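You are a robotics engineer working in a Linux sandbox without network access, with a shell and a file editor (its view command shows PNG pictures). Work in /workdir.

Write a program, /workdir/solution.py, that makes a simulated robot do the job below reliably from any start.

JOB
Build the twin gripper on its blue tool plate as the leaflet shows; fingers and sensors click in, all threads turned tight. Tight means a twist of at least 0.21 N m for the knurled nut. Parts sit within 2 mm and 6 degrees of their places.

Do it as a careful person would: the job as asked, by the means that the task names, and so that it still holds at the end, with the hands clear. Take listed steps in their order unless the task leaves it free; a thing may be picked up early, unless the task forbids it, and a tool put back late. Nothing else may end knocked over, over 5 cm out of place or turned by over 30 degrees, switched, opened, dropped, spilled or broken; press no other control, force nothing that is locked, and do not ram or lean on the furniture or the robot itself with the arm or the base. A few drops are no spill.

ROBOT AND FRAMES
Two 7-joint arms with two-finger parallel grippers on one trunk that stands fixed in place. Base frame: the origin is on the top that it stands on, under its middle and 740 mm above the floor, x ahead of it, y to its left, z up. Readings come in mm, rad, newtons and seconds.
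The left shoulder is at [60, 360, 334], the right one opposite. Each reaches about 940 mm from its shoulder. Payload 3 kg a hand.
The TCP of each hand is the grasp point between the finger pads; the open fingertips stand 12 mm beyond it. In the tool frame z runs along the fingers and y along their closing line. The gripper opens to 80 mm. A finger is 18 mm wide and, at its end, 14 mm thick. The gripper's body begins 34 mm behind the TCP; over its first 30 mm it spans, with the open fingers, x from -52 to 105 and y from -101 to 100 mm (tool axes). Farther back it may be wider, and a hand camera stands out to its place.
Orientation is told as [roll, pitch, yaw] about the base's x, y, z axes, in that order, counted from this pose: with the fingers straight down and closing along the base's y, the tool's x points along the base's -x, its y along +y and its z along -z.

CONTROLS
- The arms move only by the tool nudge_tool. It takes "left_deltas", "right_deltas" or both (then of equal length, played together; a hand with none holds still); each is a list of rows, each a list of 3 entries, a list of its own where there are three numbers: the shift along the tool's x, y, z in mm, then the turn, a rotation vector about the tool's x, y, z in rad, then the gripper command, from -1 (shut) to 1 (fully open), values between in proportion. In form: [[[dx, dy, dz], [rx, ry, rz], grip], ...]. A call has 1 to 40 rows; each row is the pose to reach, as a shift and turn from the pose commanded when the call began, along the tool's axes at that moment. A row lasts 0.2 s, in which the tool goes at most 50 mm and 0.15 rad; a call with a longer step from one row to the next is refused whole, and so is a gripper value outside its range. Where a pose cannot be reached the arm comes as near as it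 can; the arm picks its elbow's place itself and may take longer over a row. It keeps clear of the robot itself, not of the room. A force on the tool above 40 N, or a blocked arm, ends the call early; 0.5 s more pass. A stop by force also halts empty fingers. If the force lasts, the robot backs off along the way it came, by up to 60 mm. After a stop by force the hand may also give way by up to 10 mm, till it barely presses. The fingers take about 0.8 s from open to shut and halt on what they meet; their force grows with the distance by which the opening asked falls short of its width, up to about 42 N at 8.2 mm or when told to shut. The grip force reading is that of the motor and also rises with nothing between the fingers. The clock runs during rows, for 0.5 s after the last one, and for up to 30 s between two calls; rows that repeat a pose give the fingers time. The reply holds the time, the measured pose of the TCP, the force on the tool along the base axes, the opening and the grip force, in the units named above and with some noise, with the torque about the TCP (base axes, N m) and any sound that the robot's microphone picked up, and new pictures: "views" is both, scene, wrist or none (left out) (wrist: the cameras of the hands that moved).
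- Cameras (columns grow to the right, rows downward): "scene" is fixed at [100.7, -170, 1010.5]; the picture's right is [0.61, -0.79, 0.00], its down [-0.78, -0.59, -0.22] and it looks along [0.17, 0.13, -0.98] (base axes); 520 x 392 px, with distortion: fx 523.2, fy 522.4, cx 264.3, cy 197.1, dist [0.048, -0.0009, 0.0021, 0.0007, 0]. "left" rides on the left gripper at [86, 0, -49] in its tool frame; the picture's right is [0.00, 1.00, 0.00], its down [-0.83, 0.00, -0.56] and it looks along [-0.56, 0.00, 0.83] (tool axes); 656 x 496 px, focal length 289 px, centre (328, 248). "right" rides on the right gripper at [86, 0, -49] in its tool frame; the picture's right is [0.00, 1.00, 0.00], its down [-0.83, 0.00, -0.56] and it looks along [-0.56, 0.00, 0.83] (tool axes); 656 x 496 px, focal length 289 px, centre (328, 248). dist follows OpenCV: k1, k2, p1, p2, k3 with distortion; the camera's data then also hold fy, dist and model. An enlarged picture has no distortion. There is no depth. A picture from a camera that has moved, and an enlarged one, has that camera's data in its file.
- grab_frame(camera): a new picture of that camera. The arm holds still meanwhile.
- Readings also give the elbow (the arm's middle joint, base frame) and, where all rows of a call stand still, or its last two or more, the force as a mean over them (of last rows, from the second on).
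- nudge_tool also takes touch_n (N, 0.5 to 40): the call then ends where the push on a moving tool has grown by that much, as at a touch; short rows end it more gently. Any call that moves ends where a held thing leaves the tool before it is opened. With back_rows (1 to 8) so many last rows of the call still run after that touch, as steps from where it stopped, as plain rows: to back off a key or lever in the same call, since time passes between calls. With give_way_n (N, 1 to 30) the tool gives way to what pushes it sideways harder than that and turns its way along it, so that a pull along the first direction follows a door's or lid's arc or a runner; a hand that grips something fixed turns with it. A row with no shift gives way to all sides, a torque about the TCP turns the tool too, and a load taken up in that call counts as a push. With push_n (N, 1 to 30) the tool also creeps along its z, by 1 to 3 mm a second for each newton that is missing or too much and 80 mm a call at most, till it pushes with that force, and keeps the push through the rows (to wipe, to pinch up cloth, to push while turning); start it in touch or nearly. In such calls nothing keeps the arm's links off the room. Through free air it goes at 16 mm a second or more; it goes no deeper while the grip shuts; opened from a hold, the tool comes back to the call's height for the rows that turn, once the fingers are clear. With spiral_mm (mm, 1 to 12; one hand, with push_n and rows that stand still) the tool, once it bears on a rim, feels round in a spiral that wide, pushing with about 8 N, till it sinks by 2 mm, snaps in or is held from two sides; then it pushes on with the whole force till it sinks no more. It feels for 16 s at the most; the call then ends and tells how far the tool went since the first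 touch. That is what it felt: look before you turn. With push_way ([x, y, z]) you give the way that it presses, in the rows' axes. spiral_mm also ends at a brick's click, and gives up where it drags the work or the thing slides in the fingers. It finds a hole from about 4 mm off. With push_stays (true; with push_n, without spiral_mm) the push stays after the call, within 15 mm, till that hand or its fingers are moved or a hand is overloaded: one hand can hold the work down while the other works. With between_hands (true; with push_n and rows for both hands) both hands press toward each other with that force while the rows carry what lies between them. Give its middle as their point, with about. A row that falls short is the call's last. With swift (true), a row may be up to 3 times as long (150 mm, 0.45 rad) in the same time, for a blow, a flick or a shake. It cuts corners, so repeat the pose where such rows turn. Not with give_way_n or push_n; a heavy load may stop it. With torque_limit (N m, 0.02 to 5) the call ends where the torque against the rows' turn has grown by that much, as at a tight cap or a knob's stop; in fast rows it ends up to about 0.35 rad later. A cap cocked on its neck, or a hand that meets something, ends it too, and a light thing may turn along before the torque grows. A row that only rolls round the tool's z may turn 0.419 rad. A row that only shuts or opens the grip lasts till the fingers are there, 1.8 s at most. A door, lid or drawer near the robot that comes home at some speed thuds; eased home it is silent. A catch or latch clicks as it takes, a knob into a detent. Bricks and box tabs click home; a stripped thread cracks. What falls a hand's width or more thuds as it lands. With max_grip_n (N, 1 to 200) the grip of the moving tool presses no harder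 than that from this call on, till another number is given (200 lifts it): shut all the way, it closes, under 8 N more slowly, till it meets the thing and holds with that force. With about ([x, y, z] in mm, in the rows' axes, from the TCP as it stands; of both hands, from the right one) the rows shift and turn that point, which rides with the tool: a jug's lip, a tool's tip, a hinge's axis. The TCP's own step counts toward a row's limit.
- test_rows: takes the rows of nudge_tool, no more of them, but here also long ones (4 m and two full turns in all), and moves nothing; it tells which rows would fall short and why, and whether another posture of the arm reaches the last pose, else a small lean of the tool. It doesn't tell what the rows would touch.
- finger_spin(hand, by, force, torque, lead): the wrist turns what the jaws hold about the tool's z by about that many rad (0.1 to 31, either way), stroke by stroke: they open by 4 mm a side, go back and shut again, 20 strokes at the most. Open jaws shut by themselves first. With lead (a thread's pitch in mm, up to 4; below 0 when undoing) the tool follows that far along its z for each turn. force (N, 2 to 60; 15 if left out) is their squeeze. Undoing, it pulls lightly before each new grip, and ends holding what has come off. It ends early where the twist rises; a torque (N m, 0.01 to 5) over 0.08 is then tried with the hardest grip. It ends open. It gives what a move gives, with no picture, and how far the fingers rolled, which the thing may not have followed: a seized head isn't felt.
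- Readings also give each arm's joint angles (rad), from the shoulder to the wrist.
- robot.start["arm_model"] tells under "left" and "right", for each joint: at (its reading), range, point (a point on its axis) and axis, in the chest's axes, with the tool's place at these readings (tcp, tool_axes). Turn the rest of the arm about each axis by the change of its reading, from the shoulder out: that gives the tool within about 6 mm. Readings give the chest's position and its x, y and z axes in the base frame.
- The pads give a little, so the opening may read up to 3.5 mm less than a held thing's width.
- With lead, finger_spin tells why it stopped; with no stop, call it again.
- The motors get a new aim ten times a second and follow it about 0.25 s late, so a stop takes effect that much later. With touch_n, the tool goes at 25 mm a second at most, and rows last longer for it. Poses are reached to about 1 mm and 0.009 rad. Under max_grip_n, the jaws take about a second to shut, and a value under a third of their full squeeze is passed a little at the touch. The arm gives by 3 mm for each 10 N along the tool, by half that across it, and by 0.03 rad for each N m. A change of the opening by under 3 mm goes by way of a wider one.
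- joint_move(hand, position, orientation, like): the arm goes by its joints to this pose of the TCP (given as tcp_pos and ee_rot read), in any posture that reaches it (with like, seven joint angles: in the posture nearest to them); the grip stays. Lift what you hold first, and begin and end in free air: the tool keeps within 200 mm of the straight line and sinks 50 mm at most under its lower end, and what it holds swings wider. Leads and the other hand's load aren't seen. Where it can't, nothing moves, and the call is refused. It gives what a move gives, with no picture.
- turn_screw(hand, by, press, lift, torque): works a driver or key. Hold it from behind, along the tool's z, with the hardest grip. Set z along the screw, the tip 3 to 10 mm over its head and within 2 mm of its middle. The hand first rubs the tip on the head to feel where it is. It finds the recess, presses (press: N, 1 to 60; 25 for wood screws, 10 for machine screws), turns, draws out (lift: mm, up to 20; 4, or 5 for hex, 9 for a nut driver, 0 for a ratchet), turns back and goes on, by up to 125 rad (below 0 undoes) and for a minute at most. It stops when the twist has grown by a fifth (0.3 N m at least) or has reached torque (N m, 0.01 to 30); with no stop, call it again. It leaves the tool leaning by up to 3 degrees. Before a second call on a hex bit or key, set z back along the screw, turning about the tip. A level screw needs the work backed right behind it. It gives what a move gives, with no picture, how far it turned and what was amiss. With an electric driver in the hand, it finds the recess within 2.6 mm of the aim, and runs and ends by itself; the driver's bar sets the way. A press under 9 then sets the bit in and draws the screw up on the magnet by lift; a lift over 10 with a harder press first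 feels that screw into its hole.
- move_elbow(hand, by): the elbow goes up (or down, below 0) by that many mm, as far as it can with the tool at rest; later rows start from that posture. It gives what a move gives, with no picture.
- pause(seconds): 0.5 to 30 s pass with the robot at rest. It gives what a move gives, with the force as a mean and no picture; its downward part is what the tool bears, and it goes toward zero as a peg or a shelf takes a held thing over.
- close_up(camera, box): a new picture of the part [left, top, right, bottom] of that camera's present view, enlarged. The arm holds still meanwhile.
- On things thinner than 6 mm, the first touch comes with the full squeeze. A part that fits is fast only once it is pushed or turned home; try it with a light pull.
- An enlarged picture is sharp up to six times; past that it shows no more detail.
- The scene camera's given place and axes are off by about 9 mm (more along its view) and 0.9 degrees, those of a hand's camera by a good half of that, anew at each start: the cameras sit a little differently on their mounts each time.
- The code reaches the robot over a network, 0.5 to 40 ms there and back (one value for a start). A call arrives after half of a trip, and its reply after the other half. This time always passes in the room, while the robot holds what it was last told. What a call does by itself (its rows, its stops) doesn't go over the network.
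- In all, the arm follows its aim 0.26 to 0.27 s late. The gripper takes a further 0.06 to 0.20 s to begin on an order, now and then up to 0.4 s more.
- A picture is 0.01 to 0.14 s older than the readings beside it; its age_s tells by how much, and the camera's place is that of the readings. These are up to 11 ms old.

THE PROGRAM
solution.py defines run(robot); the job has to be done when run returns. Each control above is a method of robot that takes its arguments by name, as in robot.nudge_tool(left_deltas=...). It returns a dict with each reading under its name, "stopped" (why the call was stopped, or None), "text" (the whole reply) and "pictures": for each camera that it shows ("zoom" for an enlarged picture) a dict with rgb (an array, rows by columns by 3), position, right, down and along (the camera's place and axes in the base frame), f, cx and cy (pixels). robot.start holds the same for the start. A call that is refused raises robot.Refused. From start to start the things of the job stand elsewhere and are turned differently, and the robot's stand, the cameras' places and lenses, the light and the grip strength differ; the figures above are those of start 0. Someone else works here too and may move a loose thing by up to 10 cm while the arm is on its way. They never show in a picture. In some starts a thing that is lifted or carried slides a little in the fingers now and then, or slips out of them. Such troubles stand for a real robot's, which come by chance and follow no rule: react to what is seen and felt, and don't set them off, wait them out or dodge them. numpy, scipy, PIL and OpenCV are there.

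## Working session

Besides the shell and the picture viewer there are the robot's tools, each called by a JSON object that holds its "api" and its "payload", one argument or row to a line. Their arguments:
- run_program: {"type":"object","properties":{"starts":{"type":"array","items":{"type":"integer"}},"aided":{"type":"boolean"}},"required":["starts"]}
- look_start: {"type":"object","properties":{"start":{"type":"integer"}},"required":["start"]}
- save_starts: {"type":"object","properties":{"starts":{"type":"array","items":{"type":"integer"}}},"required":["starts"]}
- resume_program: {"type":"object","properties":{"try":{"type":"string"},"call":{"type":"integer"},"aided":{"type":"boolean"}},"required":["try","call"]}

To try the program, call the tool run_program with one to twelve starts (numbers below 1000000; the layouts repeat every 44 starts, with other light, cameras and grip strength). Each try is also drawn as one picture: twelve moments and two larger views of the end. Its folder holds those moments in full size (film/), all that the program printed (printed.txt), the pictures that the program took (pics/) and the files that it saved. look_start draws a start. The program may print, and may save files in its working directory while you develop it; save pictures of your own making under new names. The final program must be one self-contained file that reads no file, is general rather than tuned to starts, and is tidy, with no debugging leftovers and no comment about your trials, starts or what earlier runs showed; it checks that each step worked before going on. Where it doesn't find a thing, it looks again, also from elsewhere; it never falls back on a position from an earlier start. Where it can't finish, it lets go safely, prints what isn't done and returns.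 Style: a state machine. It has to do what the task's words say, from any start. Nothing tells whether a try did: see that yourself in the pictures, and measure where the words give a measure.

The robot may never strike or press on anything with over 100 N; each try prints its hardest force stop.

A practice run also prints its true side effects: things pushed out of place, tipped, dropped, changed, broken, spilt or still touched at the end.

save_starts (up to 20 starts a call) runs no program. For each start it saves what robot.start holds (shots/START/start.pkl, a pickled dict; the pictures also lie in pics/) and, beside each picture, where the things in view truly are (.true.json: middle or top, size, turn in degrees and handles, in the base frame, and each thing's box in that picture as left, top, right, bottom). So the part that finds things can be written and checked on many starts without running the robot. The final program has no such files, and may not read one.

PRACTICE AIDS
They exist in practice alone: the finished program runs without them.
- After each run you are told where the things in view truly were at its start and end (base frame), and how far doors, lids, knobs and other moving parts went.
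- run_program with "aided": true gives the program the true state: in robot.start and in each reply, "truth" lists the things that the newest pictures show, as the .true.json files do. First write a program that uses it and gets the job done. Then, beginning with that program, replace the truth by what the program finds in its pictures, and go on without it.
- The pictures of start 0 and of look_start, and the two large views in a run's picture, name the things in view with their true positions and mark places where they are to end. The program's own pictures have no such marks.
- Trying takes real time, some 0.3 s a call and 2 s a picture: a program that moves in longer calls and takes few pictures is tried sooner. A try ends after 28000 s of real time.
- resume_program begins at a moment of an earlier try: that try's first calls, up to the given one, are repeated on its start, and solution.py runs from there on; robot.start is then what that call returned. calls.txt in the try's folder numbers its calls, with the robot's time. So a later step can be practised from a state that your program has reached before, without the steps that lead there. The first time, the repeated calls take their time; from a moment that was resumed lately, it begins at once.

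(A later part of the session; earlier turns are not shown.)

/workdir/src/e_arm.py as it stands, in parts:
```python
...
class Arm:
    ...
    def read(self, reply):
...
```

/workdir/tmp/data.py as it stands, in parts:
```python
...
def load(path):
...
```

```bash
cd /workdir/tmp; cat > t105.py <<'E'
import pickle,glob,sys
out=[]
for d in sorted(glob.glob('/workdir/runs/'+sys.argv[1]+'_start*')):
    try: L=pickle.load(open(d+'/log.pkl','rb'))
    except Exception: continue
    h=' '.join(l for n,kw,r,t in L if isinstance(r,dict) for l in r['text'].split('\n') if l.startswith('heard'))
    p=open(d+'/printed.txt').read().split()
    out.append(f"{d.split('start')[-1]}:{h.count('snap')}-{h.count('pop')}"+('' if p[1:2]==['12'] else f'(f{p[1]})'))
print(*out)
E
python t105.py '03[1-5]'; cd ..; grep -n -B12 -A14 'mv#423 ' runs/031_start187/log.txt | grep -v '==' | cut -c1-170
```

```text
176:6-0(f11) 178:6-0 182:6-0 184:0-0(f5) 186:5-0(f11) 187:7-1 189:0-0(f3) 191:0-0(f1) 193:0-0(f0) 194:6-0 239:6-0 240:3-0(f9) 242:6-0 243:6-0 245:6-0 247:6-0 248:6-0 249:6-0 250:6-0 251:6-0 252:6-1 253:6-1 265:6-1 266:6-0 267:6-0 269:6-0 271:6-1 273:6-0 277:6-0 278:6-0 280:6-0 285:6-0 302:5-0(f11) 306:6-0 264:6-0 268:6-1 270:6-0 272:6-0 274:6-0 276:0-0(f1) 288:7-1 290:6-0 298:6-1 305:6-1 307:0-0(f5) 346:6-0 363:6-0 364:6-1 367:6-0 369:6-0 370:6-0 387:6-0 388:6-2 389:6-0 391:6-0 392:0-0(f2) 395:6-0
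369-      plate d [0.8 0. ] 0.2 r=0.91
370-   mv#416  part-place [-0.4  0.5 11.2] F [0.2 0.  0.5] w13.0 sq44 
371-   mv#417 touch18 part-place [0.4 0.1 0.4] F [-0.7 -0.2  0.9] w13.0 sq44 row 19 (left): touch was asked; the commanded pose heard: snap
373-   mv#418  part-place [0.2 0.1 0.4] F [-0.1  0.7  0.3] w20.8 sq0 
374-   mv#419  tool [ 27.5   0.7 -48.2   0.2   0.1   0. ] F [ 0.4 -0.5  0.6] w20.8 sq0 
376-      plate d [ 0.3 -0. ] -0.1 r=0.89
377-      seated sleeve sensor dz 1.57 r=0.81 true [4.0, 62.0] yaw -71.0 off 1
379-   mv#421  tool [ 25.5   0.  -35.1   0.2   0.2  -0. ] F [-0.8 -0.1 -0.1] w20.8 sq0 
380-   mv#422  tool [ 25.5   0.1 -35.    0.2   0.2  -0.1] F [ 0.3  0.2 -0.7] w0.3 sq34 
381:   mv#423 touch26 tool [ 16.2  -0.7 -19.6   0.2   0.2  -0.1] F [-1.   0.   2.3] w0.3 sq34 row 25 (left): touch was asked; the commanded pose heard: pop
382-   mv#424  tool [ 31.1  -0.5 -43.3   0.2   0.1  -0.1] F [ 0.  -0.4  0.4] w0.3 sq33 
383-   mv#425  tool [ 31.   -0.6 -43.4   0.2   0.1  -0.1] F [-0.3  0.2 -0.2] w20.8 sq0 
385-      plate d [-0.1 -0.1] 0.1 r=0.88
386-      seated sleeve sensor dz 2.05 r=0.84 true [4.0, 62.0] yaw -72.0 off 1
388-   mv#427  tool [ 26.   -0.3 -35.    0.2   0.2  -0. ] F [ 0.3 -0.6  1.2] w20.8 sq0 
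389-   mv#428  tool [ 26.   -0.4 -35.    0.2   0.2  -0. ] F [-0.5 -0.5 -1.1] w0.2 sq34 
390-   mv#429 touch26 tool [ 17.1   0.2 -19.7   0.2   0.2  -0. ] F [-0.4  0.3  1.2] w0.2 sq34 row 24 (left): touch was asked; the commanded pose heard: snap
391-   mv#430  tool [ 29.8   0.2 -43.    0.2   0.1  -0. ] F [ 0.9  0.2 -0.3] w0.2 sq34 
392-   mv#431  tool [ 29.8   0.2 -43.    0.2   0.1  -0. ] F [ 0.2 -0.5  0.3] w20.9 sq0 
394-      plate d [-0.  -0.1] -0.1 r=0.89
395-      seated sleeve sensor dz 1.16 r=0.83 true [4.0, 62.0] yaw -72.0 off 1
```

```bash
cd /workdir && ls src tmp | head -150 && wc -l src/*.py && cat build.py
```

```text
src:
a_head.py
b_shapes.py
c_vision.py
d_space.py
e_arm.py
f_search.py
g_scene.py
h_plan.py
i_build.py

tmp:
a.png
a1.png
b.png
base.py
cal.pkl
cal_r0.npy
col.npy
d1.py
d2.py
d3.py
data.py
dbg.py
e0.py
e1.py
e2.py
e3.py
e30.py
e31.py
e32.py
e4.py
e5.py
e6.py
e60.py
e61.py
e62.py
e63.py
e64.py
ed.py
fail_73600.pkl
fail_73927.pkl
fail_74186.pkl
fit.py
fit2.py
fit3.py
fp.py
holds_all.pkl
hyp0.pkl
hyp1.pkl
ins.pkl
ins.py
jm.py
jm2.py
kin.py
l8.txt
lay.py
lb.py
leaf.py
lean.py
lf.py
lf2.py
lg.sh
lib.py
m0.png
m1.png
m1.py
m2.py
m3.py
marg.py
marg2.py
mast.py
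meas.py
mkscene.py
mont.py
o1.txt
o2.txt
p1.prof
p2.prof
park.py
pl.py
prof.out
prof.py
r1.py
r2.py
r3.py
r4.py
r4.txt
r5.py
r6.py
r7.py
reach.py
ref.py
s1.txt
s2.txt
scenes
seq.py
show.py
sim.py
src028
src032
src_022
src_v1
st.py
st2.py
t0.py
t1.py
t100.py
t101.py
t102.py
t103.py
t104.py
t105.py
t2.py
t3.py
t4.py
t41.py
t5.py
t50.py
t51.py
t52.py
t53.py
t54.py
t55.py
t56.py
t57.py
t6.py
t60.py
t61.py
t62.py
t63.py
t64.py
t65.py
t66.py
t67.py
t68.py
t69.py
t7.py
t70.py
t71.py
t72.py
t73.py
t74.py
t75.py
t76.py
t77.py
t78.py
t80.py
t81.py
t82.py
    88 src/a_head.py
   228 src/b_shapes.py
   206 src/c_vision.py
   192 src/d_space.py
   267 src/e_arm.py
   147 src/f_search.py
   291 src/g_scene.py
   450 src/h_plan.py
   559 src/i_build.py
  2428 total
import sys,glob
# usage: build.py [extra files...]  -> solution.py
s=''.join(open(f).read() for f in sorted(glob.glob('/workdir/src/*.py'))+sys.argv[1:])
open('/workdir/solution.py','w').write(s); compile(s,'solution.py','exec'); print(len(s.split('\n')),'lines')
```

```bash
cd /workdir && cat src/a_head.py src/b_shapes.py
```

```text
"""Builds the twin gripper on its tool plate.

The hand cameras survey the mat and are calibrated on the plate. A state machine then fetches
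one part after the other, fits it by sight and touch, and checks it before it goes on.
Lengths are in mm, angles in rad, and a pose is a 4 x 4 matrix in the base frame.
"""
import contextlib
import functools
import itertools
from dataclasses import dataclass

import cv2
import numpy as np
from scipy import ndimage
from scipy.sparse import csgraph
from scipy.spatial.transform import Rotation


# ---------------------------------------------------------------- poses

X, Y, Z = np.eye(3)
NO_POINTS = np.zeros((0, 3))
DOWN = np.diag([-1.0, 1.0, -1.0, 1.0])  # the tool with its fingers straight down


def shift(x=0.0, y=0.0, z=0.0):
    pose = np.eye(4)
    pose[:3, 3] = x, y, z
    return pose


def turn(vector):
    pose = np.eye(4)
    pose[:3, :3] = cv2.Rodrigues(np.array(vector, float))[0]
    return pose


def turned(point, angle):
    """The pose that turns things about the vertical through a point."""
    return shift(*point) @ turn(angle * Z) @ shift(*-point)


def twist(six):
    """The pose made of a shift and a rotation vector."""
    return shift(*six[:3]) @ turn(six[3:])


def untwist(pose):
    return np.r_[pose[:3, 3], Rotation.from_matrix(pose[:3, :3]).as_rotvec()]


def inverse(pose):
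    return np.linalg.inv(pose)


def carry(pose, points):
    """Points given in a frame, in the frame that holds its pose (or each of its poses)."""
    return np.asarray(points) @ np.swapaxes(pose[..., :3, :3], -1, -2) + pose[..., None, :3, 3]


def cross(a, b):
    return a[..., [1, 2, 0]] * b[..., [2, 0, 1]] - a[..., [2, 0, 1]] * b[..., [1, 2, 0]]


def unit(vectors):
    return vectors / np.maximum(np.linalg.norm(vectors, axis=-1, keepdims=True), 1e-9)


def distance(a, b):
    """How far two poses are apart, seen from above."""
    return float(np.linalg.norm(a[:2, 3] - b[:2, 3]))


def spread(low, high, step):
    """Evenly spaced values from low to high, at most a step apart."""
    return np.linspace(low, high, int(np.ceil(abs(high - low) / step)) + 1)


def circle(count):
    return np.linspace(0, 2 * np.pi, count, endpoint=False)


class Trouble(Exception):
    """A step did not go as planned."""


class NoWay(Trouble):
    """An arm cannot get to where it should go."""


# ---------------------------------------------------------------- shapes

def line(a, b, step):
    """Samples of a straight edge: rows of a point and the edge's direction there."""
    a, b = np.asarray(a, float), np.asarray(b, float)
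    count = max(1, round(np.linalg.norm(b - a) / step))
    points = a + (b - a) * ((np.arange(count) + 0.5) / count)[:, None]
    return np.hstack([points, np.tile(unit(b - a), (count, 1))])


def ring(x, y, z, radius, step):
    angle = circle(max(10, round(2 * np.pi * radius / step)))
    cos, sin, flat = np.cos(angle), np.sin(angle), np.zeros_like(angle)
    return np.c_[x + radius * cos, y + radius * sin, z + flat, -sin, cos, flat]


def across_slab(start, way, low, high):
    """Between which shares of its way a ray is within the bounds."""
    way = np.where(abs(way) < 1e-9, 1e-9, way)
    a, b = (low - start) / way, (high - start) / way
    return np.minimum(a, b), np.maximum(a, b)


class Box:
    """A block; one without thickness is a mark on a face."""

    def __init__(self, a, b, paint=None):
        self.low, self.high = np.minimum(a, b).astype(float), np.maximum(a, b).astype(float)
        self.paint = paint
        self.flat = (self.high - self.low).min() == 0
        self.corners = np.array(list(itertools.product(*zip(self.low, self.high))))

    def moved(self, offset):
        return Box(self.low + offset, self.high + offset, self.paint)

    def holds(self, points, margin=0.0):
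        return ((points >= self.low - margin) & (points <= self.high + margin)).all(-1)

    def blocks(self, points, eye):
        enter, leave = across_slab(points, eye - points, self.low + 0.2, self.high - 0.2)
        return np.maximum(enter.max(-1), 0) < np.minimum(leave.min(-1), 1)

    def skin(self, step):
        """Points on the faces, with their normals."""
        faces = []
        for axis, (level, sign) in itertools.product(range(3), ((self.low, -1), (self.high, 1))):
            lines = [spread(low, high, step) for low, high in zip(self.low, self.high)]
            lines[axis] = level[axis:axis + 1]
            face = np.stack(np.meshgrid(*lines), -1).reshape(-1, 3)
            faces.append(np.hstack([face, np.tile(sign * np.eye(3)[axis], (len(face), 1))]))
        return np.vstack(faces)

    def inner(self, depth):
        """The same shape with its faces' borders left out by so much."""
        depth = np.minimum(depth, (self.high - self.low) / 2)
        return Box(self.low + depth, self.high - depth), depth

    def edges(self, step):
        corners = np.unique(self.corners, axis=0)
        return np.vstack([line(a, b, step) for a, b in itertools.combinations(corners, 2)
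                          if np.count_nonzero(a - b) == 1])

    def outline(self, eye, step):
        return np.zeros((0, 6))


class Rod:
    """An upright cylinder with chamfered ends; one without height is a round mark."""

    def __init__(self, radius, bottom, top, paint=None, at=(0, 0), chamfer=0.0):
        self.radius, self.bottom, self.top, self.chamfer = radius, bottom, top, chamfer
        self.at, self.paint, self.flat = np.array(at, float), paint, bottom == top

    def moved(self, offset):
        return Rod(self.radius, self.bottom + offset[2], self.top + offset[2], self.paint,
                   self.at + offset[:2], self.chamfer)

    def holds(self, points, margin=0.0):
        return ((np.linalg.norm(points[..., :2] - self.at, axis=-1) <= self.radius + margin)
                & (points[..., 2] >= self.bottom - margin) & (points[..., 2] <= self.top + margin))

    def blocks(self, points, eye):
        way = eye - points
        enter, leave = across_slab(points[:, 2], way[:, 2], self.bottom + 0.2, self.top - 0.2)
        enter, leave = np.maximum(enter, 0), np.minimum(leave, 1)
        offset, way = points[:, :2] - self.at, way[:, :2]
        nearest = np.clip(-(offset * way).sum(1) / ((way ** 2).sum(1) + 1e-9), enter, leave)
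        return (enter < leave) & (np.linalg.norm(offset + nearest[:, None] * way, axis=1) < self.radius - 0.2)

    def skin(self, step):
        faces = []
        for z in spread(self.bottom, self.top, step):
            rim = ring(*self.at, z, self.radius, step)
            faces.append(np.hstack([rim[:, :3], cross(rim[:, 3:], Z)]))
        for (z, sign), radius in itertools.product(((self.bottom, -1), (self.top, 1)),
                                                   spread(0, self.radius, step)[1:]):
            rim = ring(*self.at, z, radius, step)
            faces.append(np.hstack([rim[:, :3], np.tile(sign * Z, (len(rim), 1))]))
        return np.vstack(faces)

    def inner(self, depth):
        depth = np.array([depth, depth, min(depth, (self.top - self.bottom) / 2)])
        return Rod(self.radius - depth[0], self.bottom + depth[2], self.top - depth[2], at=self.at), depth

    def edges(self, step):
        return np.vstack([ring(*self.at, z, self.radius, step)
                          for z in {self.bottom + self.chamfer, self.top - self.chamfer}])

    def outline(self, eye, step):
        """The two lines along which the side turns away from the eye."""
        offset = eye[:2] - self.at
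        if self.flat or np.linalg.norm(offset) < 3 * self.radius:
            return np.zeros((0, 6))
        angles = np.arctan2(offset[1], offset[0]) + np.arccos(self.radius / np.linalg.norm(offset)) * np.r_[-1, 1]
        feet = self.at + self.radius * np.c_[np.cos(angles), np.sin(angles)]
        return np.vstack([line((*foot, self.bottom + 1), (*foot, self.top - 1), step) for foot in feet])


PAINTS = ('mat', 'not mat', 'grey', 'dark', 'blue', 'green', 'orange', 'yellow', 'brass')


class Kind:
    """The shape of one sort of thing, with the samples by which pictures are matched to it."""

    def __init__(self, name, shapes, rests=(np.eye(4),), step=2.0, rounded=False):
        self.name, self.shapes, self.step, self.rounded = name, shapes, step, rounded
        self.solids = [shape for shape in shapes if not shape.flat]
        self.points = np.vstack([solid.skin(1.9)[:, :3] for solid in self.solids])
        self.coarse = np.vstack([solid.skin(9)[:, :3] for solid in self.solids])
        self.middle = (self.points.min(0) + self.points.max(0)) / 2
        self.radius = np.linalg.norm(self.points - self.middle, axis=1).max()
        self.rests = [self.on_table(rest) for rest in rests]
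        self.attitudes = [turn(tilt * X) @ turn(spin * Z) @ shift(*-self.middle) for tilt in spread(0, np.pi, 0.4)
                          for spin in circle(1 if rounded else max(1, round(12 * np.sin(tilt))))]
        self.edges = np.vstack([self.creases(shape) for shape in shapes])
        self.patches = np.vstack([self.painted(shape) for shape in shapes if shape.paint])

    def on_table(self, pose):
        """The pose with the thing's middle over the origin and its lowest point at zero."""
        x, y, _ = carry(pose, [self.middle])[0]
        return shift(-x, -y, -carry(pose, self.points)[:, 2].min()) @ pose

    def holds(self, points, margin=0.0):
        return np.any([solid.holds(points, margin) for solid in self.solids], axis=0)

    def blocks(self, points, eye):
        return np.any([solid.blocks(points, eye) for solid in self.solids], axis=0)

    def creases(self, shape):
        """A shape's edges, less those where it runs flush into another one."""
        edges = shape.edges(self.step)
        if shape.flat or isinstance(shape, Rod):
            return edges
        first = np.roll(edges[:, 3:], 1, axis=1)
        second = np.roll(first, 1, axis=1)
        filled = sum(self.holds(edges[:, :3] + 0.2 * (a * first + b * second)).astype(int)
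                     for a, b in itertools.product((-1, 1), repeat=2))
        return edges[filled % 2 == 1]

    def painted(self, shape):
        """Rows of a point on the open surface, its normal and the number of its paint."""
        inner, depth = shape.inner(1.3)
        skin = inner.skin(1.5 * self.step)
        skin[:, :3] += skin[:, 3:] * depth
        keep = ~self.holds(skin[:, :3] + 0.5 * skin[:, 3:])
        if shape.flat:
            keep &= self.holds(skin[:, :3] - 0.5 * skin[:, 3:]) & (abs(skin[:, 3:]) @ depth == 0)
        else:
            for mark in self.shapes:
                keep &= ~(mark.flat & mark.holds(skin[:, :3], 1.0))
        return np.c_[skin[keep], np.full(keep.sum(), PAINTS.index(shape.paint))]

    def visible_edges(self, eye):
        edges = np.vstack([self.edges] + [solid.outline(eye, self.step) for solid in self.solids])
        rays = unit(eye - edges[:, :3])
        return edges[~self.blocks(edges[:, :3] + 1.2 * rays, eye) & (abs((rays * edges[:, 3:]).sum(1)) < 0.95)]

    def visible_patches(self, eye):
        patches = self.patches[(unit(eye - self.patches[:, :3]) * self.patches[:, 3:6]).sum(1) > 0.35]
        return patches[~self.blocks(patches[:, :3], eye)]


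def finger(name, paint, side):
    """A finger whose blade stands on the given side (in x) of its base."""
    shapes = [Box((-4.5, -4.5, 0), (4.5, 4.5, 9), 'grey'), Box((-8, -8, 9), (8, 8, 21), paint),
              Box((0, -8, 21), (8 * side, 8, 53), paint)]
    rests = [np.eye(4), turn(np.pi / 2 * X), turn(-np.pi / 2 * X), turn(side * np.pi / 2 * Y),
             turn(-side * (np.pi / 2 + 0.245) * Y), turn(np.pi * X)]
    return Kind(name, shapes, rests)


SIDES = (-1, 1)
PLATE = Kind('tool plate', [
    Box((-90, -60, 0), (90, 60, 12), 'blue'), Box((-25, -53, 12), (25, -39, 12), 'grey'),
    *[Rod(4, 12, 27, at=(52 * side, -42), chamfer=1.0) for side in SIDES],
    *[Rod(radius, 12, 12, at=(52 * side, y)) for side in SIDES for radius, y in ((7, 12), (5, 47))]], step=4.0)
BUSH = Kind('centring bush', [
    Rod(6, 0, 19, 'brass', chamfer=1.0), Rod(3, 19, 19, 'dark'), Rod(3, 0, 0, 'dark')],
    [np.eye(4), turn(np.pi / 2 * X)], step=1.5, rounded=True)
BODY = Kind('gripper body', [
    Box((-23, -14, 0), (23, 14, 46), 'grey'), Box((-14, -68, 0), (14, -14, 8), 'grey'),
    *[Box((2.5 * side, -11, 46), (22.5 * side, 11, 58), 'grey') for side in SIDES],
    *[Box((7.2 * side, -5.3, 58), (17.8 * side, 5.3, 58), 'dark') for side in SIDES],
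    Box((-23, -14, 18), (23, -14, 28), 'dark'), Rod(4.6, 8, 8, at=(0, -54))],
    [np.eye(4), turn(np.pi / 2 * Y), turn(-np.pi / 2 * Y), turn(-np.pi / 2 * X), turn(np.pi * X),
     turn(0.72 * X)], step=3.0)
NUT = Kind('knurled nut', [
    Rod(14, 5.7, 16, 'grey', chamfer=0.6), Rod(9, 0, 5.7, 'grey'), Rod(4.3, 16, 16), Rod(4.3, 0, 0)],
    [np.eye(4), turn(np.pi / 2 * X), turn(np.pi * X)], rounded=True)
SENSOR = Kind('sleeve sensor', [
    Rod(4, 0, 8.2, 'grey', chamfer=0.6), Rod(8.4, 8.2, 12.4, 'grey'), Rod(6, 12.4, 32.3, 'grey'),
    Rod(7, 32.3, 58, 'yellow', chamfer=0.4)],
    [np.eye(4), turn(1.6 * X), turn(np.pi * X)], rounded=True)
VEE = finger('vee finger', 'green', 1)
FLAT = finger('flat finger', 'orange', -1)
HOLES = [(x, y) for x in (-22, 22) for y in (-22, 22)]  # of the finger stand; a peg fits them only crosswise
STAND_FEET = [Box((-62, -12, 0), (62, 12, 3.3), 'grey'), *[Rod(5, 3.3, 5.5, at=(52 * side, 0)) for side in SIDES]]
FINGER_STAND = Kind('finger stand', [
    Box((-40, -40, 0), (40, 40, 15.8), 'grey'), *STAND_FEET,
    *[Box((x - 4.6, y - 4.6, 15.8), (x + 4.6, y + 4.6, 15.8)) for x, y in HOLES]], step=4.0)
SENSOR_STAND = Kind('sensor stand', [
    Box((-40, -15, 0), (40, 15, 15.8), 'grey'), *STAND_FEET,
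    *[Rod(4.7, 15.8, 15.8, at=(22 * side, 0)) for side in SIDES]], step=4.0)
PARTS = (BUSH, BODY, NUT, SENSOR, VEE, FLAT)
FINGERS = (VEE, FLAT)
CLICKING = (SENSOR, VEE, FLAT)
```

```bash
cd /workdir && cat src/h_plan.py
```

```text
# ---------------------------------------------------------------- planning

@dataclass(eq=False)
class Grasp:
    pose: np.ndarray  # of the tool, in the part's frame
    width: float
    merit: float

    @property
    def lean(self):
        """The angle between the fingers and the part's axis."""
        return np.arccos(np.clip(-self.pose[2, 2], -1, 1))


def finger_grips(side):
    return [((4 * side, 0, 31), Y, 16, 1.0), ((4 * side, 0, 44), Y, 16, 0.8), ((4 * side, 0, 42), X, 8, 0.6),
            ((2 * side, 0, 26.5), Z, 53, 0.5)]


GRIPS = {  # a point between the pads, their closing line, the part's width there and a merit
    BUSH: [((0, 0, 15.5), X, 12, 1.0), ((0, 0, 9.5), Z, 19, 0.5)],
    BODY: [((0, 0, 34), Y, 28, 1.0), ((0, 0, 34), X, 46, 0.9), ((0, 0, 43), Y, 28, 0.3), ((0, 0, 43), X, 46, 0.3),
           ((0, 0, 29), Z, 58, 0.5)],
    NUT: [((0, 0, 13), X, 28, 1.0), ((0, 0, 9), X, 28, 0.3), ((0, 0, 8), Z, 16, 0.5)],
    SENSOR: [((0, 0, 42), X, 14, 1.0), ((0, 0, 50), X, 14, 0.8), ((0, 0, 29), Z, 58, 0.5)],
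    VEE: finger_grips(1), FLAT: finger_grips(-1)}


@functools.cache
def grasps(kind):
    """The ways to hold a part, from all round each closing line and more or less deep in the fingers."""
    found = []
    for point, axis, width, merit in GRIPS[kind]:
        approach, count = (X, 1 if kind.rounded else 12) if axis is Z else (-Z, 48)
        depths = ((7, 1.0), (9.5, 0.7), (12, 0.4), (14.3, 0.2))[:2 if axis is Z and kind in FINGERS else 4]
        for sign, angle, (back, share) in itertools.product((1,) if kind.rounded and axis is X else SIDES, circle(count), depths):
            frame = np.eye(4)
            frame[:3, :3] = np.c_[cross(sign * axis, approach), sign * axis, approach]
            pose = shift(*point) @ frame @ turn(angle * Y) @ shift(z=-back)
            points = carry(inverse(pose), kind.points)
            on_pads = points[(abs(points[:, 0]) < 8) & (abs(points[:, 2] - 2.5) < 8), 1]
            if (min((side * on_pads > width / 2 - 1).sum() for side in SIDES) > 3
                    and not any(box.holds(points, 3).any() for box in HAND)
                    and not any(box.holds(points).any() for box in finger_boxes(width + 0.5))):
                found.append(Grasp(pose, width, merit * share))
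    return found


@functools.cache
def upright_grasps(kind):
    return [grasp for grasp in grasps(kind) if grasp.lean < 0.01]


def spins(kind, pose):
    """The poses that are the same as the given one for a part of this kind."""
    return [pose @ turn(angle * Z) for angle in circle(24 if kind.rounded else 1)]


def workable(tool, opening):
    """Whether the fingers close on the level and the hand stays off the table."""
    if abs(tool[2, 1]) > 0.12 or tool[2, 2] > -0.25:
        return False
    fingers, hand = (min((box.corners @ tool[2, :3]).min() for box in boxes) + tool[2, 3]
                     for boxes in (finger_boxes(opening), HAND))
    return fingers > 1.2 and hand > 4


def squared(pose, grasp, skew):
    """The pose into which a part turns as fingers shut on it that are level and skew by an angle."""
    tool = pose @ grasp.pose
    middle = carry(tool, [7 * Z])[0]
    to_level = np.arcsin(np.clip(tool[2, 1], -0.45, 0.45)) * unit(cross(Z, tool[:3, 1]))
    return shift(*middle) @ turn(skew * Z) @ turn(to_level) @ shift(*-middle) @ pose


def letting_go(kind, rest, grasp, leeways=(0.0, 0.14, 0.27)):
    """How to leave a part resting as given: a pose of that rest and the tilt from which it settles into it, or None."""
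    for leeway in (0.0,) if kind in CLICKING and rest is kind.rests[0] else leeways:
        for pose in spins(kind, rest)[::6]:
            tilted = turn(leeway * unit(cross(Z, (pose @ grasp.pose)[:3, 2]))) @ pose
            tilted[2, 3] -= carry(tilted, kind.coarse)[:, 2].min() * (leeway > 0)
            if workable(tilted @ grasp.pose, grasp.width + 13):
                return pose, inverse(pose) @ tilted
    return None


@dataclass(eq=False)
class Pick:
    thing: Thing
    arm: Arm
    grasp: Grasp
    pose: np.ndarray   # the thing's, as the grasp sees it
    opening: float
    hover: np.ndarray  # the arm's posture above it
    merit: float


@dataclass(eq=False)
class Place:
    pose: np.ndarray      # where the part is to be
    hover: np.ndarray
    merit: float
    holder: Thing = None  # the plate or a stand; none for a place on the mat
    slot: Slot = None     # on the plate
    stroke: float = 0.0   # how far a nut can be turned there in one go
    askew: np.ndarray = None  # on the mat: how the part is held, in that pose's frame, when it is let go

    @property
    def depth(self):
        return self.slot.depth if self.slot else 9.0


NO_MOVE = 0.0, None, None  # a move is a merit, a pick and a place


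class Planner:
    """Decides which part to take next, with which arm and grasp, and where to put it."""
    HOVER = 75.0   # how far above its work an arm begins
    RELEASE = 7.0  # how far the fingers open to let go
    GOOD = 0.05    # a merit with which no better way is sought
    CRAMPED = 0.12  # the merit of a slot under which the plate had better be moved

    def __init__(self, scene, arms):
        self.scene, self.arms = scene, arms

    def picks(self, thing, relief, choice, styles=((13, 0, 1.0), (8, 0, 0.7))):
        """The best way to take a thing for each arm and grasp, the best first.

        A style tells how much wider the fingers open, how far the thing turns as they shut, and a merit.
        """
        found, poses = {}, spins(thing.kind, thing.pose)
        alone = Relief().add(thing.points)
        choice = [(grasp, pose) for grasp in choice for pose in poses[::1 if grasp.lean < 0.01 else 2]
                  if (pose @ grasp.pose)[2, 2] < -0.25 and abs((pose @ grasp.pose)[2, 1]) < (0.2 if thing.kind.rounded else 0.5)]
        for width, (gap, skew, share) in itertools.product({grip[2] for grip in GRIPS[thing.kind]}, styles):
            ways = [(grasp, squared(pose, grasp, skew)) for grasp, pose in choice if grasp.width == width]
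            ways = [(grasp, pose) for grasp, pose in ways if width + gap <= 80 and workable(pose @ grasp.pose, width + gap)]
            tools = np.array([pose @ grasp.pose for grasp, pose in ways]).reshape(-1, 4, 4)
            clear = np.flatnonzero(alone.clearance(carry(tools, hand_points(width + max(gap, 13))), (2,)) > 1)
            for arm in self.arms:
                _, hovers, merits = arm.postures(tools[clear], relief, width + gap, self.HOVER)
                for i, hover, merit in zip(clear, hovers, merits):
                    grasp, pose = ways[i]
                    merit *= share * grasp.merit * tools[i, 2, 2] ** 2 * (1 - 0.02 * abs(hover[6] + 0.8))
                    if merit > (found[arm, grasp].merit if (arm, grasp) in found else 0):
                        found[arm, grasp] = Pick(thing, arm, grasp, pose, width + gap, hover, merit)
        return sorted(found.values(), key=lambda pick: -pick.merit)

    def fitting(self, arm, grasp, slot, relief):
        """The best way to put a held part into its slot, or None."""
        plate, poses = self.scene.plate, np.array(spins(slot.kind, self.scene.seat(slot)))
        low, hovers, merits = arm.postures(poses @ grasp.pose, relief, grasp.width + self.RELEASE, self.HOVER)
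        strokes = np.zeros(len(poses))
        if slot.kind is NUT:
            merits, strokes = self.strokes(low, merits)
        rim = np.add([slot.place], (0, 0, slot.depth + 2))
        eyes = carry(inverse(plate.pose), (poses @ grasp.pose @ CAMERA)[:, :3, 3])
        merits = np.array([0.4 * merit if merit and plate.kind.blocks(rim, eye)[0] else merit for merit, eye in zip(merits, eyes)])
        best = merits.argmax()
        return Place(poses[best], hovers[best], merits[best], plate, slot, strokes[best]) if merits[best] > 0 else None

    def lies_on(self, thing, slot):
        """Whether a loose thing is where a slot's part has to go."""
        points = carry(inverse(self.scene.seat(slot)), thing.points)
        return any(slot.kind.holds(points - height * Z, 2.0).any() for height in (0, 15, 30))

    @staticmethod
    def strokes(postures, merits):
        """For each of a ring of postures the merit and the angle of a clockwise stroke from there."""
        pitch = 2 * np.pi / len(merits)
        joined = abs(postures - np.roll(postures, 1, axis=0)).max(1) < 1.5 * pitch
        least, best, angles = merits, np.zeros(len(merits)), np.zeros(len(merits))
        for steps in range(1, 7):
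            least = np.where(np.roll(joined, steps - 1), np.minimum(least, np.roll(merits, steps)), 0)
            value = least * (steps / 6) ** 0.8
            better = (value > best) & (steps > 1)
            best[better], angles[better] = value[better], steps * pitch
        return best, angles

    @staticmethod
    def viewpoints(arm, target, relief, tilts, ranges):
        """Postures from which a hand's camera looks at a point: each with its merit, its yaw and its range."""
        ways = list(itertools.product(circle(12), tilts, ranges))
        cameras = [shift(*target) @ turn(yaw * Z) @ DOWN @ turn(-tilt * Y) @ turn(np.pi / 2 * Z) @ shift(z=-length)
                   for yaw, tilt, length in ways]
        joints, _, merits = arm.postures(np.array(cameras) @ inverse(CAMERA), relief, round(arm.width))
        return [(merit, posture, yaw, length) for merit, posture, (yaw, _, length), camera in zip(merits, joints, ways, cameras)
                if merit > 0 and not behind_feet([target], camera[:3, 3])[0]]

    def spots(self, relief):
        """Free places on the mat, well apart, the roomiest first."""
        x, y = Relief.places()
        free = self.scene.open_mat & (relief.widen(4) < 0)
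        room = Relief.CELL * ndimage.distance_transform_edt(free)
        room[(x < 150) | (x > 480) | (from_feet(x, y) < 200)] = 0
        spots = []
        while len(spots) < 12 and room.max() > 28:
            best = np.unravel_index(room.argmax(), room.shape)
            spots.append((x[best], y[best], room[best]))
            room[np.hypot(x - x[best], y - y[best]) < 80] = 0
        return spots

    def set_downs(self, arm, grasp, kind, rest, relief, spots):
        """The best ways to set a held part down, resting as given: one for each spot, and in the finger stand."""
        way = letting_go(kind, rest, grasp)
        if not way:
            return []
        pose, askew = way
        extent = np.linalg.norm(carry(rest, kind.points)[:, :2], axis=1).max()
        wobbly = kind in FINGERS and rest is kind.rests[0]
        choices = [([shift(x, y) @ turn(yaw * Z) @ pose for yaw in circle(12)], None,
                    min(1.0, 0.6 + room / 150) * (0.1 if wobbly else 1.0))
                   for x, y, room in spots if room > extent + 12]
        for stand in self.scene.stands:
            if wobbly and stand.kind is FINGER_STAND:
                holes = [stand.pose @ shift(x, y, 7) for x, y in HOLES]
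                holes = [hole for hole in holes if relief.widen(14)[Relief.cells(hole[:3, 3])] < 18]
                choices += [([hole @ turn(side * np.pi / 2 * Z) for hole in holes], stand, 1.0) for side in SIDES if holes]
        tools = np.reshape([pose for poses, _, _ in choices for pose in poses], (-1, 4, 4)) @ askew @ grasp.pose
        _, hovers, merits = arm.postures(tools, relief, grasp.width + 13, self.HOVER)
        places, first = [], 0
        for poses, holder, share in choices:
            best = merits[first:first + len(poses)].argmax()
            places.append(Place(poses[best], hovers[first + best], share * merits[first + best], holder, askew=askew))
            first += len(poses)
        return [place for place in places if place.merit > 0]

    def direct(self, thing, slots, relief):
        """The best way to take a part straight to one of the slots: its merit, a pick and a place."""
        best, slots = NO_MOVE, [slot for slot in slots if slot.kind is thing.kind]
        for lean, share in ((0.01, 1.0), (0.8, 0.4))[:1 if thing.kind is NUT else 2]:
            choice = [grasp for grasp in grasps(thing.kind) if grasp.lean <= lean and round(grasp.lean / 0.131) % 2 == 0]
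            for pick, slot in itertools.product(self.picks(thing, relief, choice), slots):
                if share * pick.merit > best[0]:
                    place = self.fitting(pick.arm, pick.grasp, slot, relief)
                    if place and share * pick.merit * place.merit > best[0]:
                        best = share * pick.merit * place.merit, pick, place
            if best[0] > 2 * self.GOOD:
                break
        return best

    def transfers(self, thing, relief, rests, keep_free=NO_POINTS):
        """Ways to take a thing and set it down elsewhere, the best first."""
        taken = self.scene.relief().add(keep_free)
        spots = self.spots(taken)
        skewed = [(gap, sign * skew, 0.3) for gap, skew in ((17, 0.25), (22, 0.45)) for sign in SIDES]
        for rest in rests:
            options = []
            exact, askew = ([grasp for grasp in grasps(thing.kind) if letting_go(thing.kind, rest, grasp, (leeway,))]
                            for leeway in (0.0, 0.27))
            square = self.picks(thing, relief, exact) or self.picks(thing, relief, set(askew) - set(exact))
            picks = square or self.picks(thing, relief, [grasp for grasp in askew if grasp.width < 50], skewed)
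            for arm in self.arms:
                useful = [pick for pick in picks if pick.arm is arm]
                options += [(pick.merit * place.merit, pick, place) for pick in useful[:3]
                            for place in self.set_downs(arm, pick.grasp, thing.kind, rest, relief, spots)
                            if square or not place.holder]
            best = {}
            for option in sorted(options, key=lambda option: -option[0]):
                pose = option[2].pose
                best.setdefault(tuple(pose[:2, 0].round() if option[2].holder else pose[:2, 3] // 80), option)
            yield from list(best.values())[:8]

    def indirect(self, thing, slots, relief, stops):
        """The first move of a way to a slot with so many set-downs."""
        if stops == 0:
            return self.direct(thing, slots, relief)
        best = NO_MOVE
        rests = thing.kind.rests[:1] if stops == 1 else thing.kind.rests
        for merit, pick, place in itertools.islice(self.transfers(thing, relief, rests), 10):
            if merit > best[0]:
                merit *= min(1.0, 2 * self.indirect(Thing(thing.kind, place.pose), slots, relief, stops - 1)[0])
                best = max(best, (merit, pick, place), key=lambda option: option[0])
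            if best[0] > 4 * self.GOOD:
                break
        return best

    def place_for(self, arm, pick, slot, held):
        """A new place for a part that is already in the fingers: the slot if that works, else one to set it down."""
        kind, relief = pick.thing.kind, self.scene.relief()
        grasp = Grasp(inverse(held), pick.grasp.width, 1.0)
        options = [self.fitting(arm, grasp, slot, relief)] if slot else []
        for rest in kind.rests:
            if not any(options):
                options = self.set_downs(arm, grasp, kind, rest, relief, self.spots(relief))
        return max(filter(None, options), key=lambda option: option.merit, default=None)

    def reach_in(self, slot, relief):
        """The best way to get upright fingers round a part in its slot."""
        best = NO_MOVE
        for arm, grasp in itertools.product(self.arms, upright_grasps(slot.kind)):
            place = self.fitting(arm, grasp, slot, relief) if grasp.merit > best[0] else None
            if place and grasp.merit * place.merit > best[0]:
                best = grasp.merit * place.merit, Pick(Thing(slot.kind, place.pose), arm, grasp, place.pose,
                                                       grasp.width + self.RELEASE, place.hover, place.merit), place
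        return best

    def access(self, slot):
        """How well a hand gets at a slot once the parts before it are fitted, loose things aside."""
        scene = self.scene
        relief = scene.relief(slot, *scene.loose)
        for earlier in scene.slots[:scene.slots.index(slot)]:
            relief.add(carry(scene.seat(earlier), earlier.kind.points))
        return self.reach_in(slot, relief)[0]

    def plate_goals(self):
        """Poses close by to which the plate can slide, each with its track and the loose things on that."""
        scene, plate = self.scene, self.scene.plate
        fixed = scene.relief(plate, *scene.loose)
        fixed.heights[abs(from_feet(*Relief.places()) - 90) < 11] = Relief.NOTHING  # only hands keep so far from a foot
        offsets = [(0, 0)] + [(length * np.cos(angle), length * np.sin(angle)) for length in (22, 40) for angle in circle(12)]
        for yaw, offset in itertools.product((0, -0.35, 0.35), offsets):
            way = untwist(inverse(scene.dragged) @ shift(*offset) @ turn(yaw * Z))
            track = np.vstack([carry(plate.pose @ twist(share * way), PLATE.points[::3]) for share in (0.3, 0.65, 1)])
            if fixed.clearance(track, (4,)) > 0 and scene.open_mat[Relief.cells(track)].all():
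                swept = Relief().add(track)
                yield plate.pose @ twist(way), track, [thing for thing in scene.loose if swept.clearance(thing.points, (6,)) < 0]

    def drag(self, handles, goal):
        """The best way to slide the plate to a pose by one of the parts on it."""
        best = NO_MOVE
        with self.scene.plate_at(goal):
            relief = self.scene.relief()
            for slot, pick in handles:
                seat = self.scene.seat(slot)
                _, (hover,), (merit,) = pick.arm.postures(seat @ pick.grasp.pose, relief, pick.opening, self.HOVER)
                if abs(hover - pick.hover).max() < 0.8 and pick.merit * merit > best[0]:
                    best = pick.merit * merit, pick, Place(seat, hover, merit, self.scene.plate, slot)
        return best

    def shift_plate(self, due):
        """If some slots are cramped and it is time to see to them: a move toward a better place for the plate."""
        scene, best = self.scene, NO_MOVE
        access = {slot: self.access(slot) for slot in scene.slots if not slot.filled}
        if min(access.values()) > self.CRAMPED or any(access[slot] > self.CRAMPED for slot in due if slot.kind not in CLICKING):
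            return best

        def ease(slot, merit):  # a nut can only be turned from straight above
            return np.clip(merit / (2 * self.CRAMPED), 0.003 if slot.kind is NUT else 0.1, 1)

        handles = [(slot, pick) for slot in scene.slots if slot.filled and slot.kind is BODY
                   for pick in self.picks(Thing(BODY, scene.seat(slot)), scene.relief(), upright_grasps(BODY))]
        to_beat = 2.5 * np.prod([ease(*item) for item in access.items()])
        for goal, track, in_way in self.plate_goals() if handles else ():
            value = 0.3 ** len(in_way)
            with scene.plate_at(goal):
                for slot in sorted(access, key=access.get):
                    value *= ease(slot, self.access(slot)) if value > to_beat else 0
            move = self.drag(handles, goal) if value > to_beat else NO_MOVE
            if move[1] and in_way:
                move = self.move_aside(in_way[0], track)
            if move[1]:
                best, to_beat = move, 1.15 * value
        return best

    def move_aside(self, thing, keep_free, depth=2):
        """The best way to set a thing down elsewhere, or else a move that makes way for that."""
        scene = self.scene
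        for move in self.transfers(thing, scene.relief(thing), thing.kind.rests, keep_free):
            return move
        for move in self.transfers(thing, scene.relief(*scene.loose), thing.kind.rests, keep_free) if depth else ():
            return self.make_way(move, depth - 1)
        return NO_MOVE

    def make_way(self, move, depth=2):
        """A move that takes one of the loose things out of the way of the given move."""
        _, pick, place = move
        poses = np.array([pick.pose, place.pose])
        needed = np.vstack([*carry(poses @ pick.grasp.pose, hand_points(pick.opening)), carry(place.pose, pick.thing.kind.points)])
        for thing in self.scene.loose:
            if thing is not pick.thing and Relief().add(thing.points).clearance(needed) < 4:
                move = self.move_aside(thing, needed[needed[:, 2] < 70], depth)
                if move[1]:
                    return move
        return NO_MOVE

    def rakes(self, thing, relief, leans):
        """Ways to set the shut fingertips on top of a thing, with the hand leaning sideways as given; the best first."""
        tops = carry(thing.pose, np.outer((0.27, 0.5, 0.75), thing.kind.points[:, 2].max() * Z)).round()
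        tops[:, 2] = Relief().add(thing.points).widen(4)[Relief.cells(tops)]
        ways = itertools.product(np.unique(tops, axis=0), circle(24), spread(-1, 1, 0.25), leans, (-2.5, 0, 2.5))
        tools = np.array([shift(*top) @ turn(yaw * Z) @ DOWN @ shift(aside) @ turn(tilt * Y) @ turn(lean * X)
                          @ shift(9 * np.sign(tilt), -8 * np.sign(lean), -FINGERTIP) for top, yaw, tilt, lean, aside in ways])
        picks = []
        for arm in self.arms:
            _, hovers, merits = arm.postures(tools, relief, 0, self.HOVER)
            picks += [Pick(thing, arm, Grasp(inverse(thing.pose) @ tool, 0, 1.0), thing.pose, 0, hover, -tool[2, 2] * merit)
                      for tool, hover, merit in zip(tools, hovers, merits) if merit > 0]
        return sorted(picks, key=lambda pick: -pick.merit)

    def rake(self, thing):
        """The best way to slide a thing that the fingers cannot get round to where they have more room."""
        relief, best = self.scene.relief(thing), NO_MOVE
        near, tall = (Relief.CELL * ndimage.distance_transform_edt(free)
                      for free in (self.scene.open_mat & (relief.heights < 0), relief.heights < 70))
        comfort = np.minimum(tall / 90, 1) + np.minimum(near / 60, 0.5)
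        slides = [turn(angle * Z)[:3, 0] * length for angle in circle(16) for length in (30, 55)]
        for pick in self.rakes(thing, relief, (0,))[:12] + self.rakes(thing, relief, (-0.35, 0.35))[:8]:
            tool = pick.pose @ pick.grasp.pose
            start = carry(tool, [FINGERTIP * Z])[0]
            cells = Relief.cells(np.linspace(start, start + slides, 8))
            gains = comfort[cells][-1] - comfort[cells][0]
            climbs = relief.widen(8)[cells].max(0) - max(thing.points[:, 2].min() + 2, relief.widen(8)[cells][0, 0])
            _, hovers, merits = pick.arm.postures([shift(*slide) @ tool for slide in slides], relief, 0, self.HOVER)
            for slide, gain, climb, hover, merit in zip(slides, gains, climbs, hovers, merits):
                value = gain * np.sqrt(pick.merit * merit) * (1 - abs(tool[2, 1]))
                if gain > 0.1 and climb <= 0 and abs(hover - pick.hover).max() < 0.6 and value > best[0]:
                    best = value, pick, Place(shift(*slide) @ pick.pose, hover, merit)
        return best

    def fetch(self, things, slots, without=()):
        """The best first move of one of the things toward one of the slots, with some others taken as gone."""
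        best = NO_MOVE
        for stops, share in enumerate((1.0, 0.4, 0.2)):
            for thing in things:
                others = [other for other in self.scene.loose if other is not thing and other not in without]
                free = [slot for slot in slots if slot.kind is thing.kind
                        and not any(self.lies_on(other, slot) for other in others)]
                if free:
                    merit, pick, place = self.indirect(thing, free, self.scene.relief(thing, *without), stops)
                    best = max(best, (share * merit, pick, place), key=lambda option: option[0])
            if best[0] > share * self.GOOD:
                break
        return best

    def moves(self, slots):
        """Moves that bring the job on, in the order in which they are wanted."""
        scene, started = self.scene, [slot for slot in slots if slot.started]
        yield self.shift_plate(started or slots)
        for slot in started:
            yield self.reach_in(slot, scene.relief(slot))
        slots = [slot for slot in slots if not slot.started]
        wanted = [thing for thing in scene.loose if any(slot.kind is thing.kind for slot in slots)]
        for thing in wanted:
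            if sum(np.linalg.norm(thing.middle - place) < 20 for place in scene.mishaps) % 3 == 2:
                yield self.rake(thing)
            if scene.on_plate(thing):  # more parts round it would wall it in
                yield self.fetch([thing], slots)
                yield self.rake(thing)
        yield self.fetch(wanted, slots)
        for move in itertools.chain((self.reach_in(slot, scene.relief(slot, *scene.loose)) for slot in started),
                                    (self.fetch([thing], slots, scene.loose) for thing in wanted)):
            yield self.make_way(move) if move[1] else NO_MOVE
        yield from map(self.rake, wanted)

    def next_move(self, slots):
        """A pick and a place; both None if there is no way."""
        return next((move for move in self.moves(slots) if move[1]), NO_MOVE)[1:]
```

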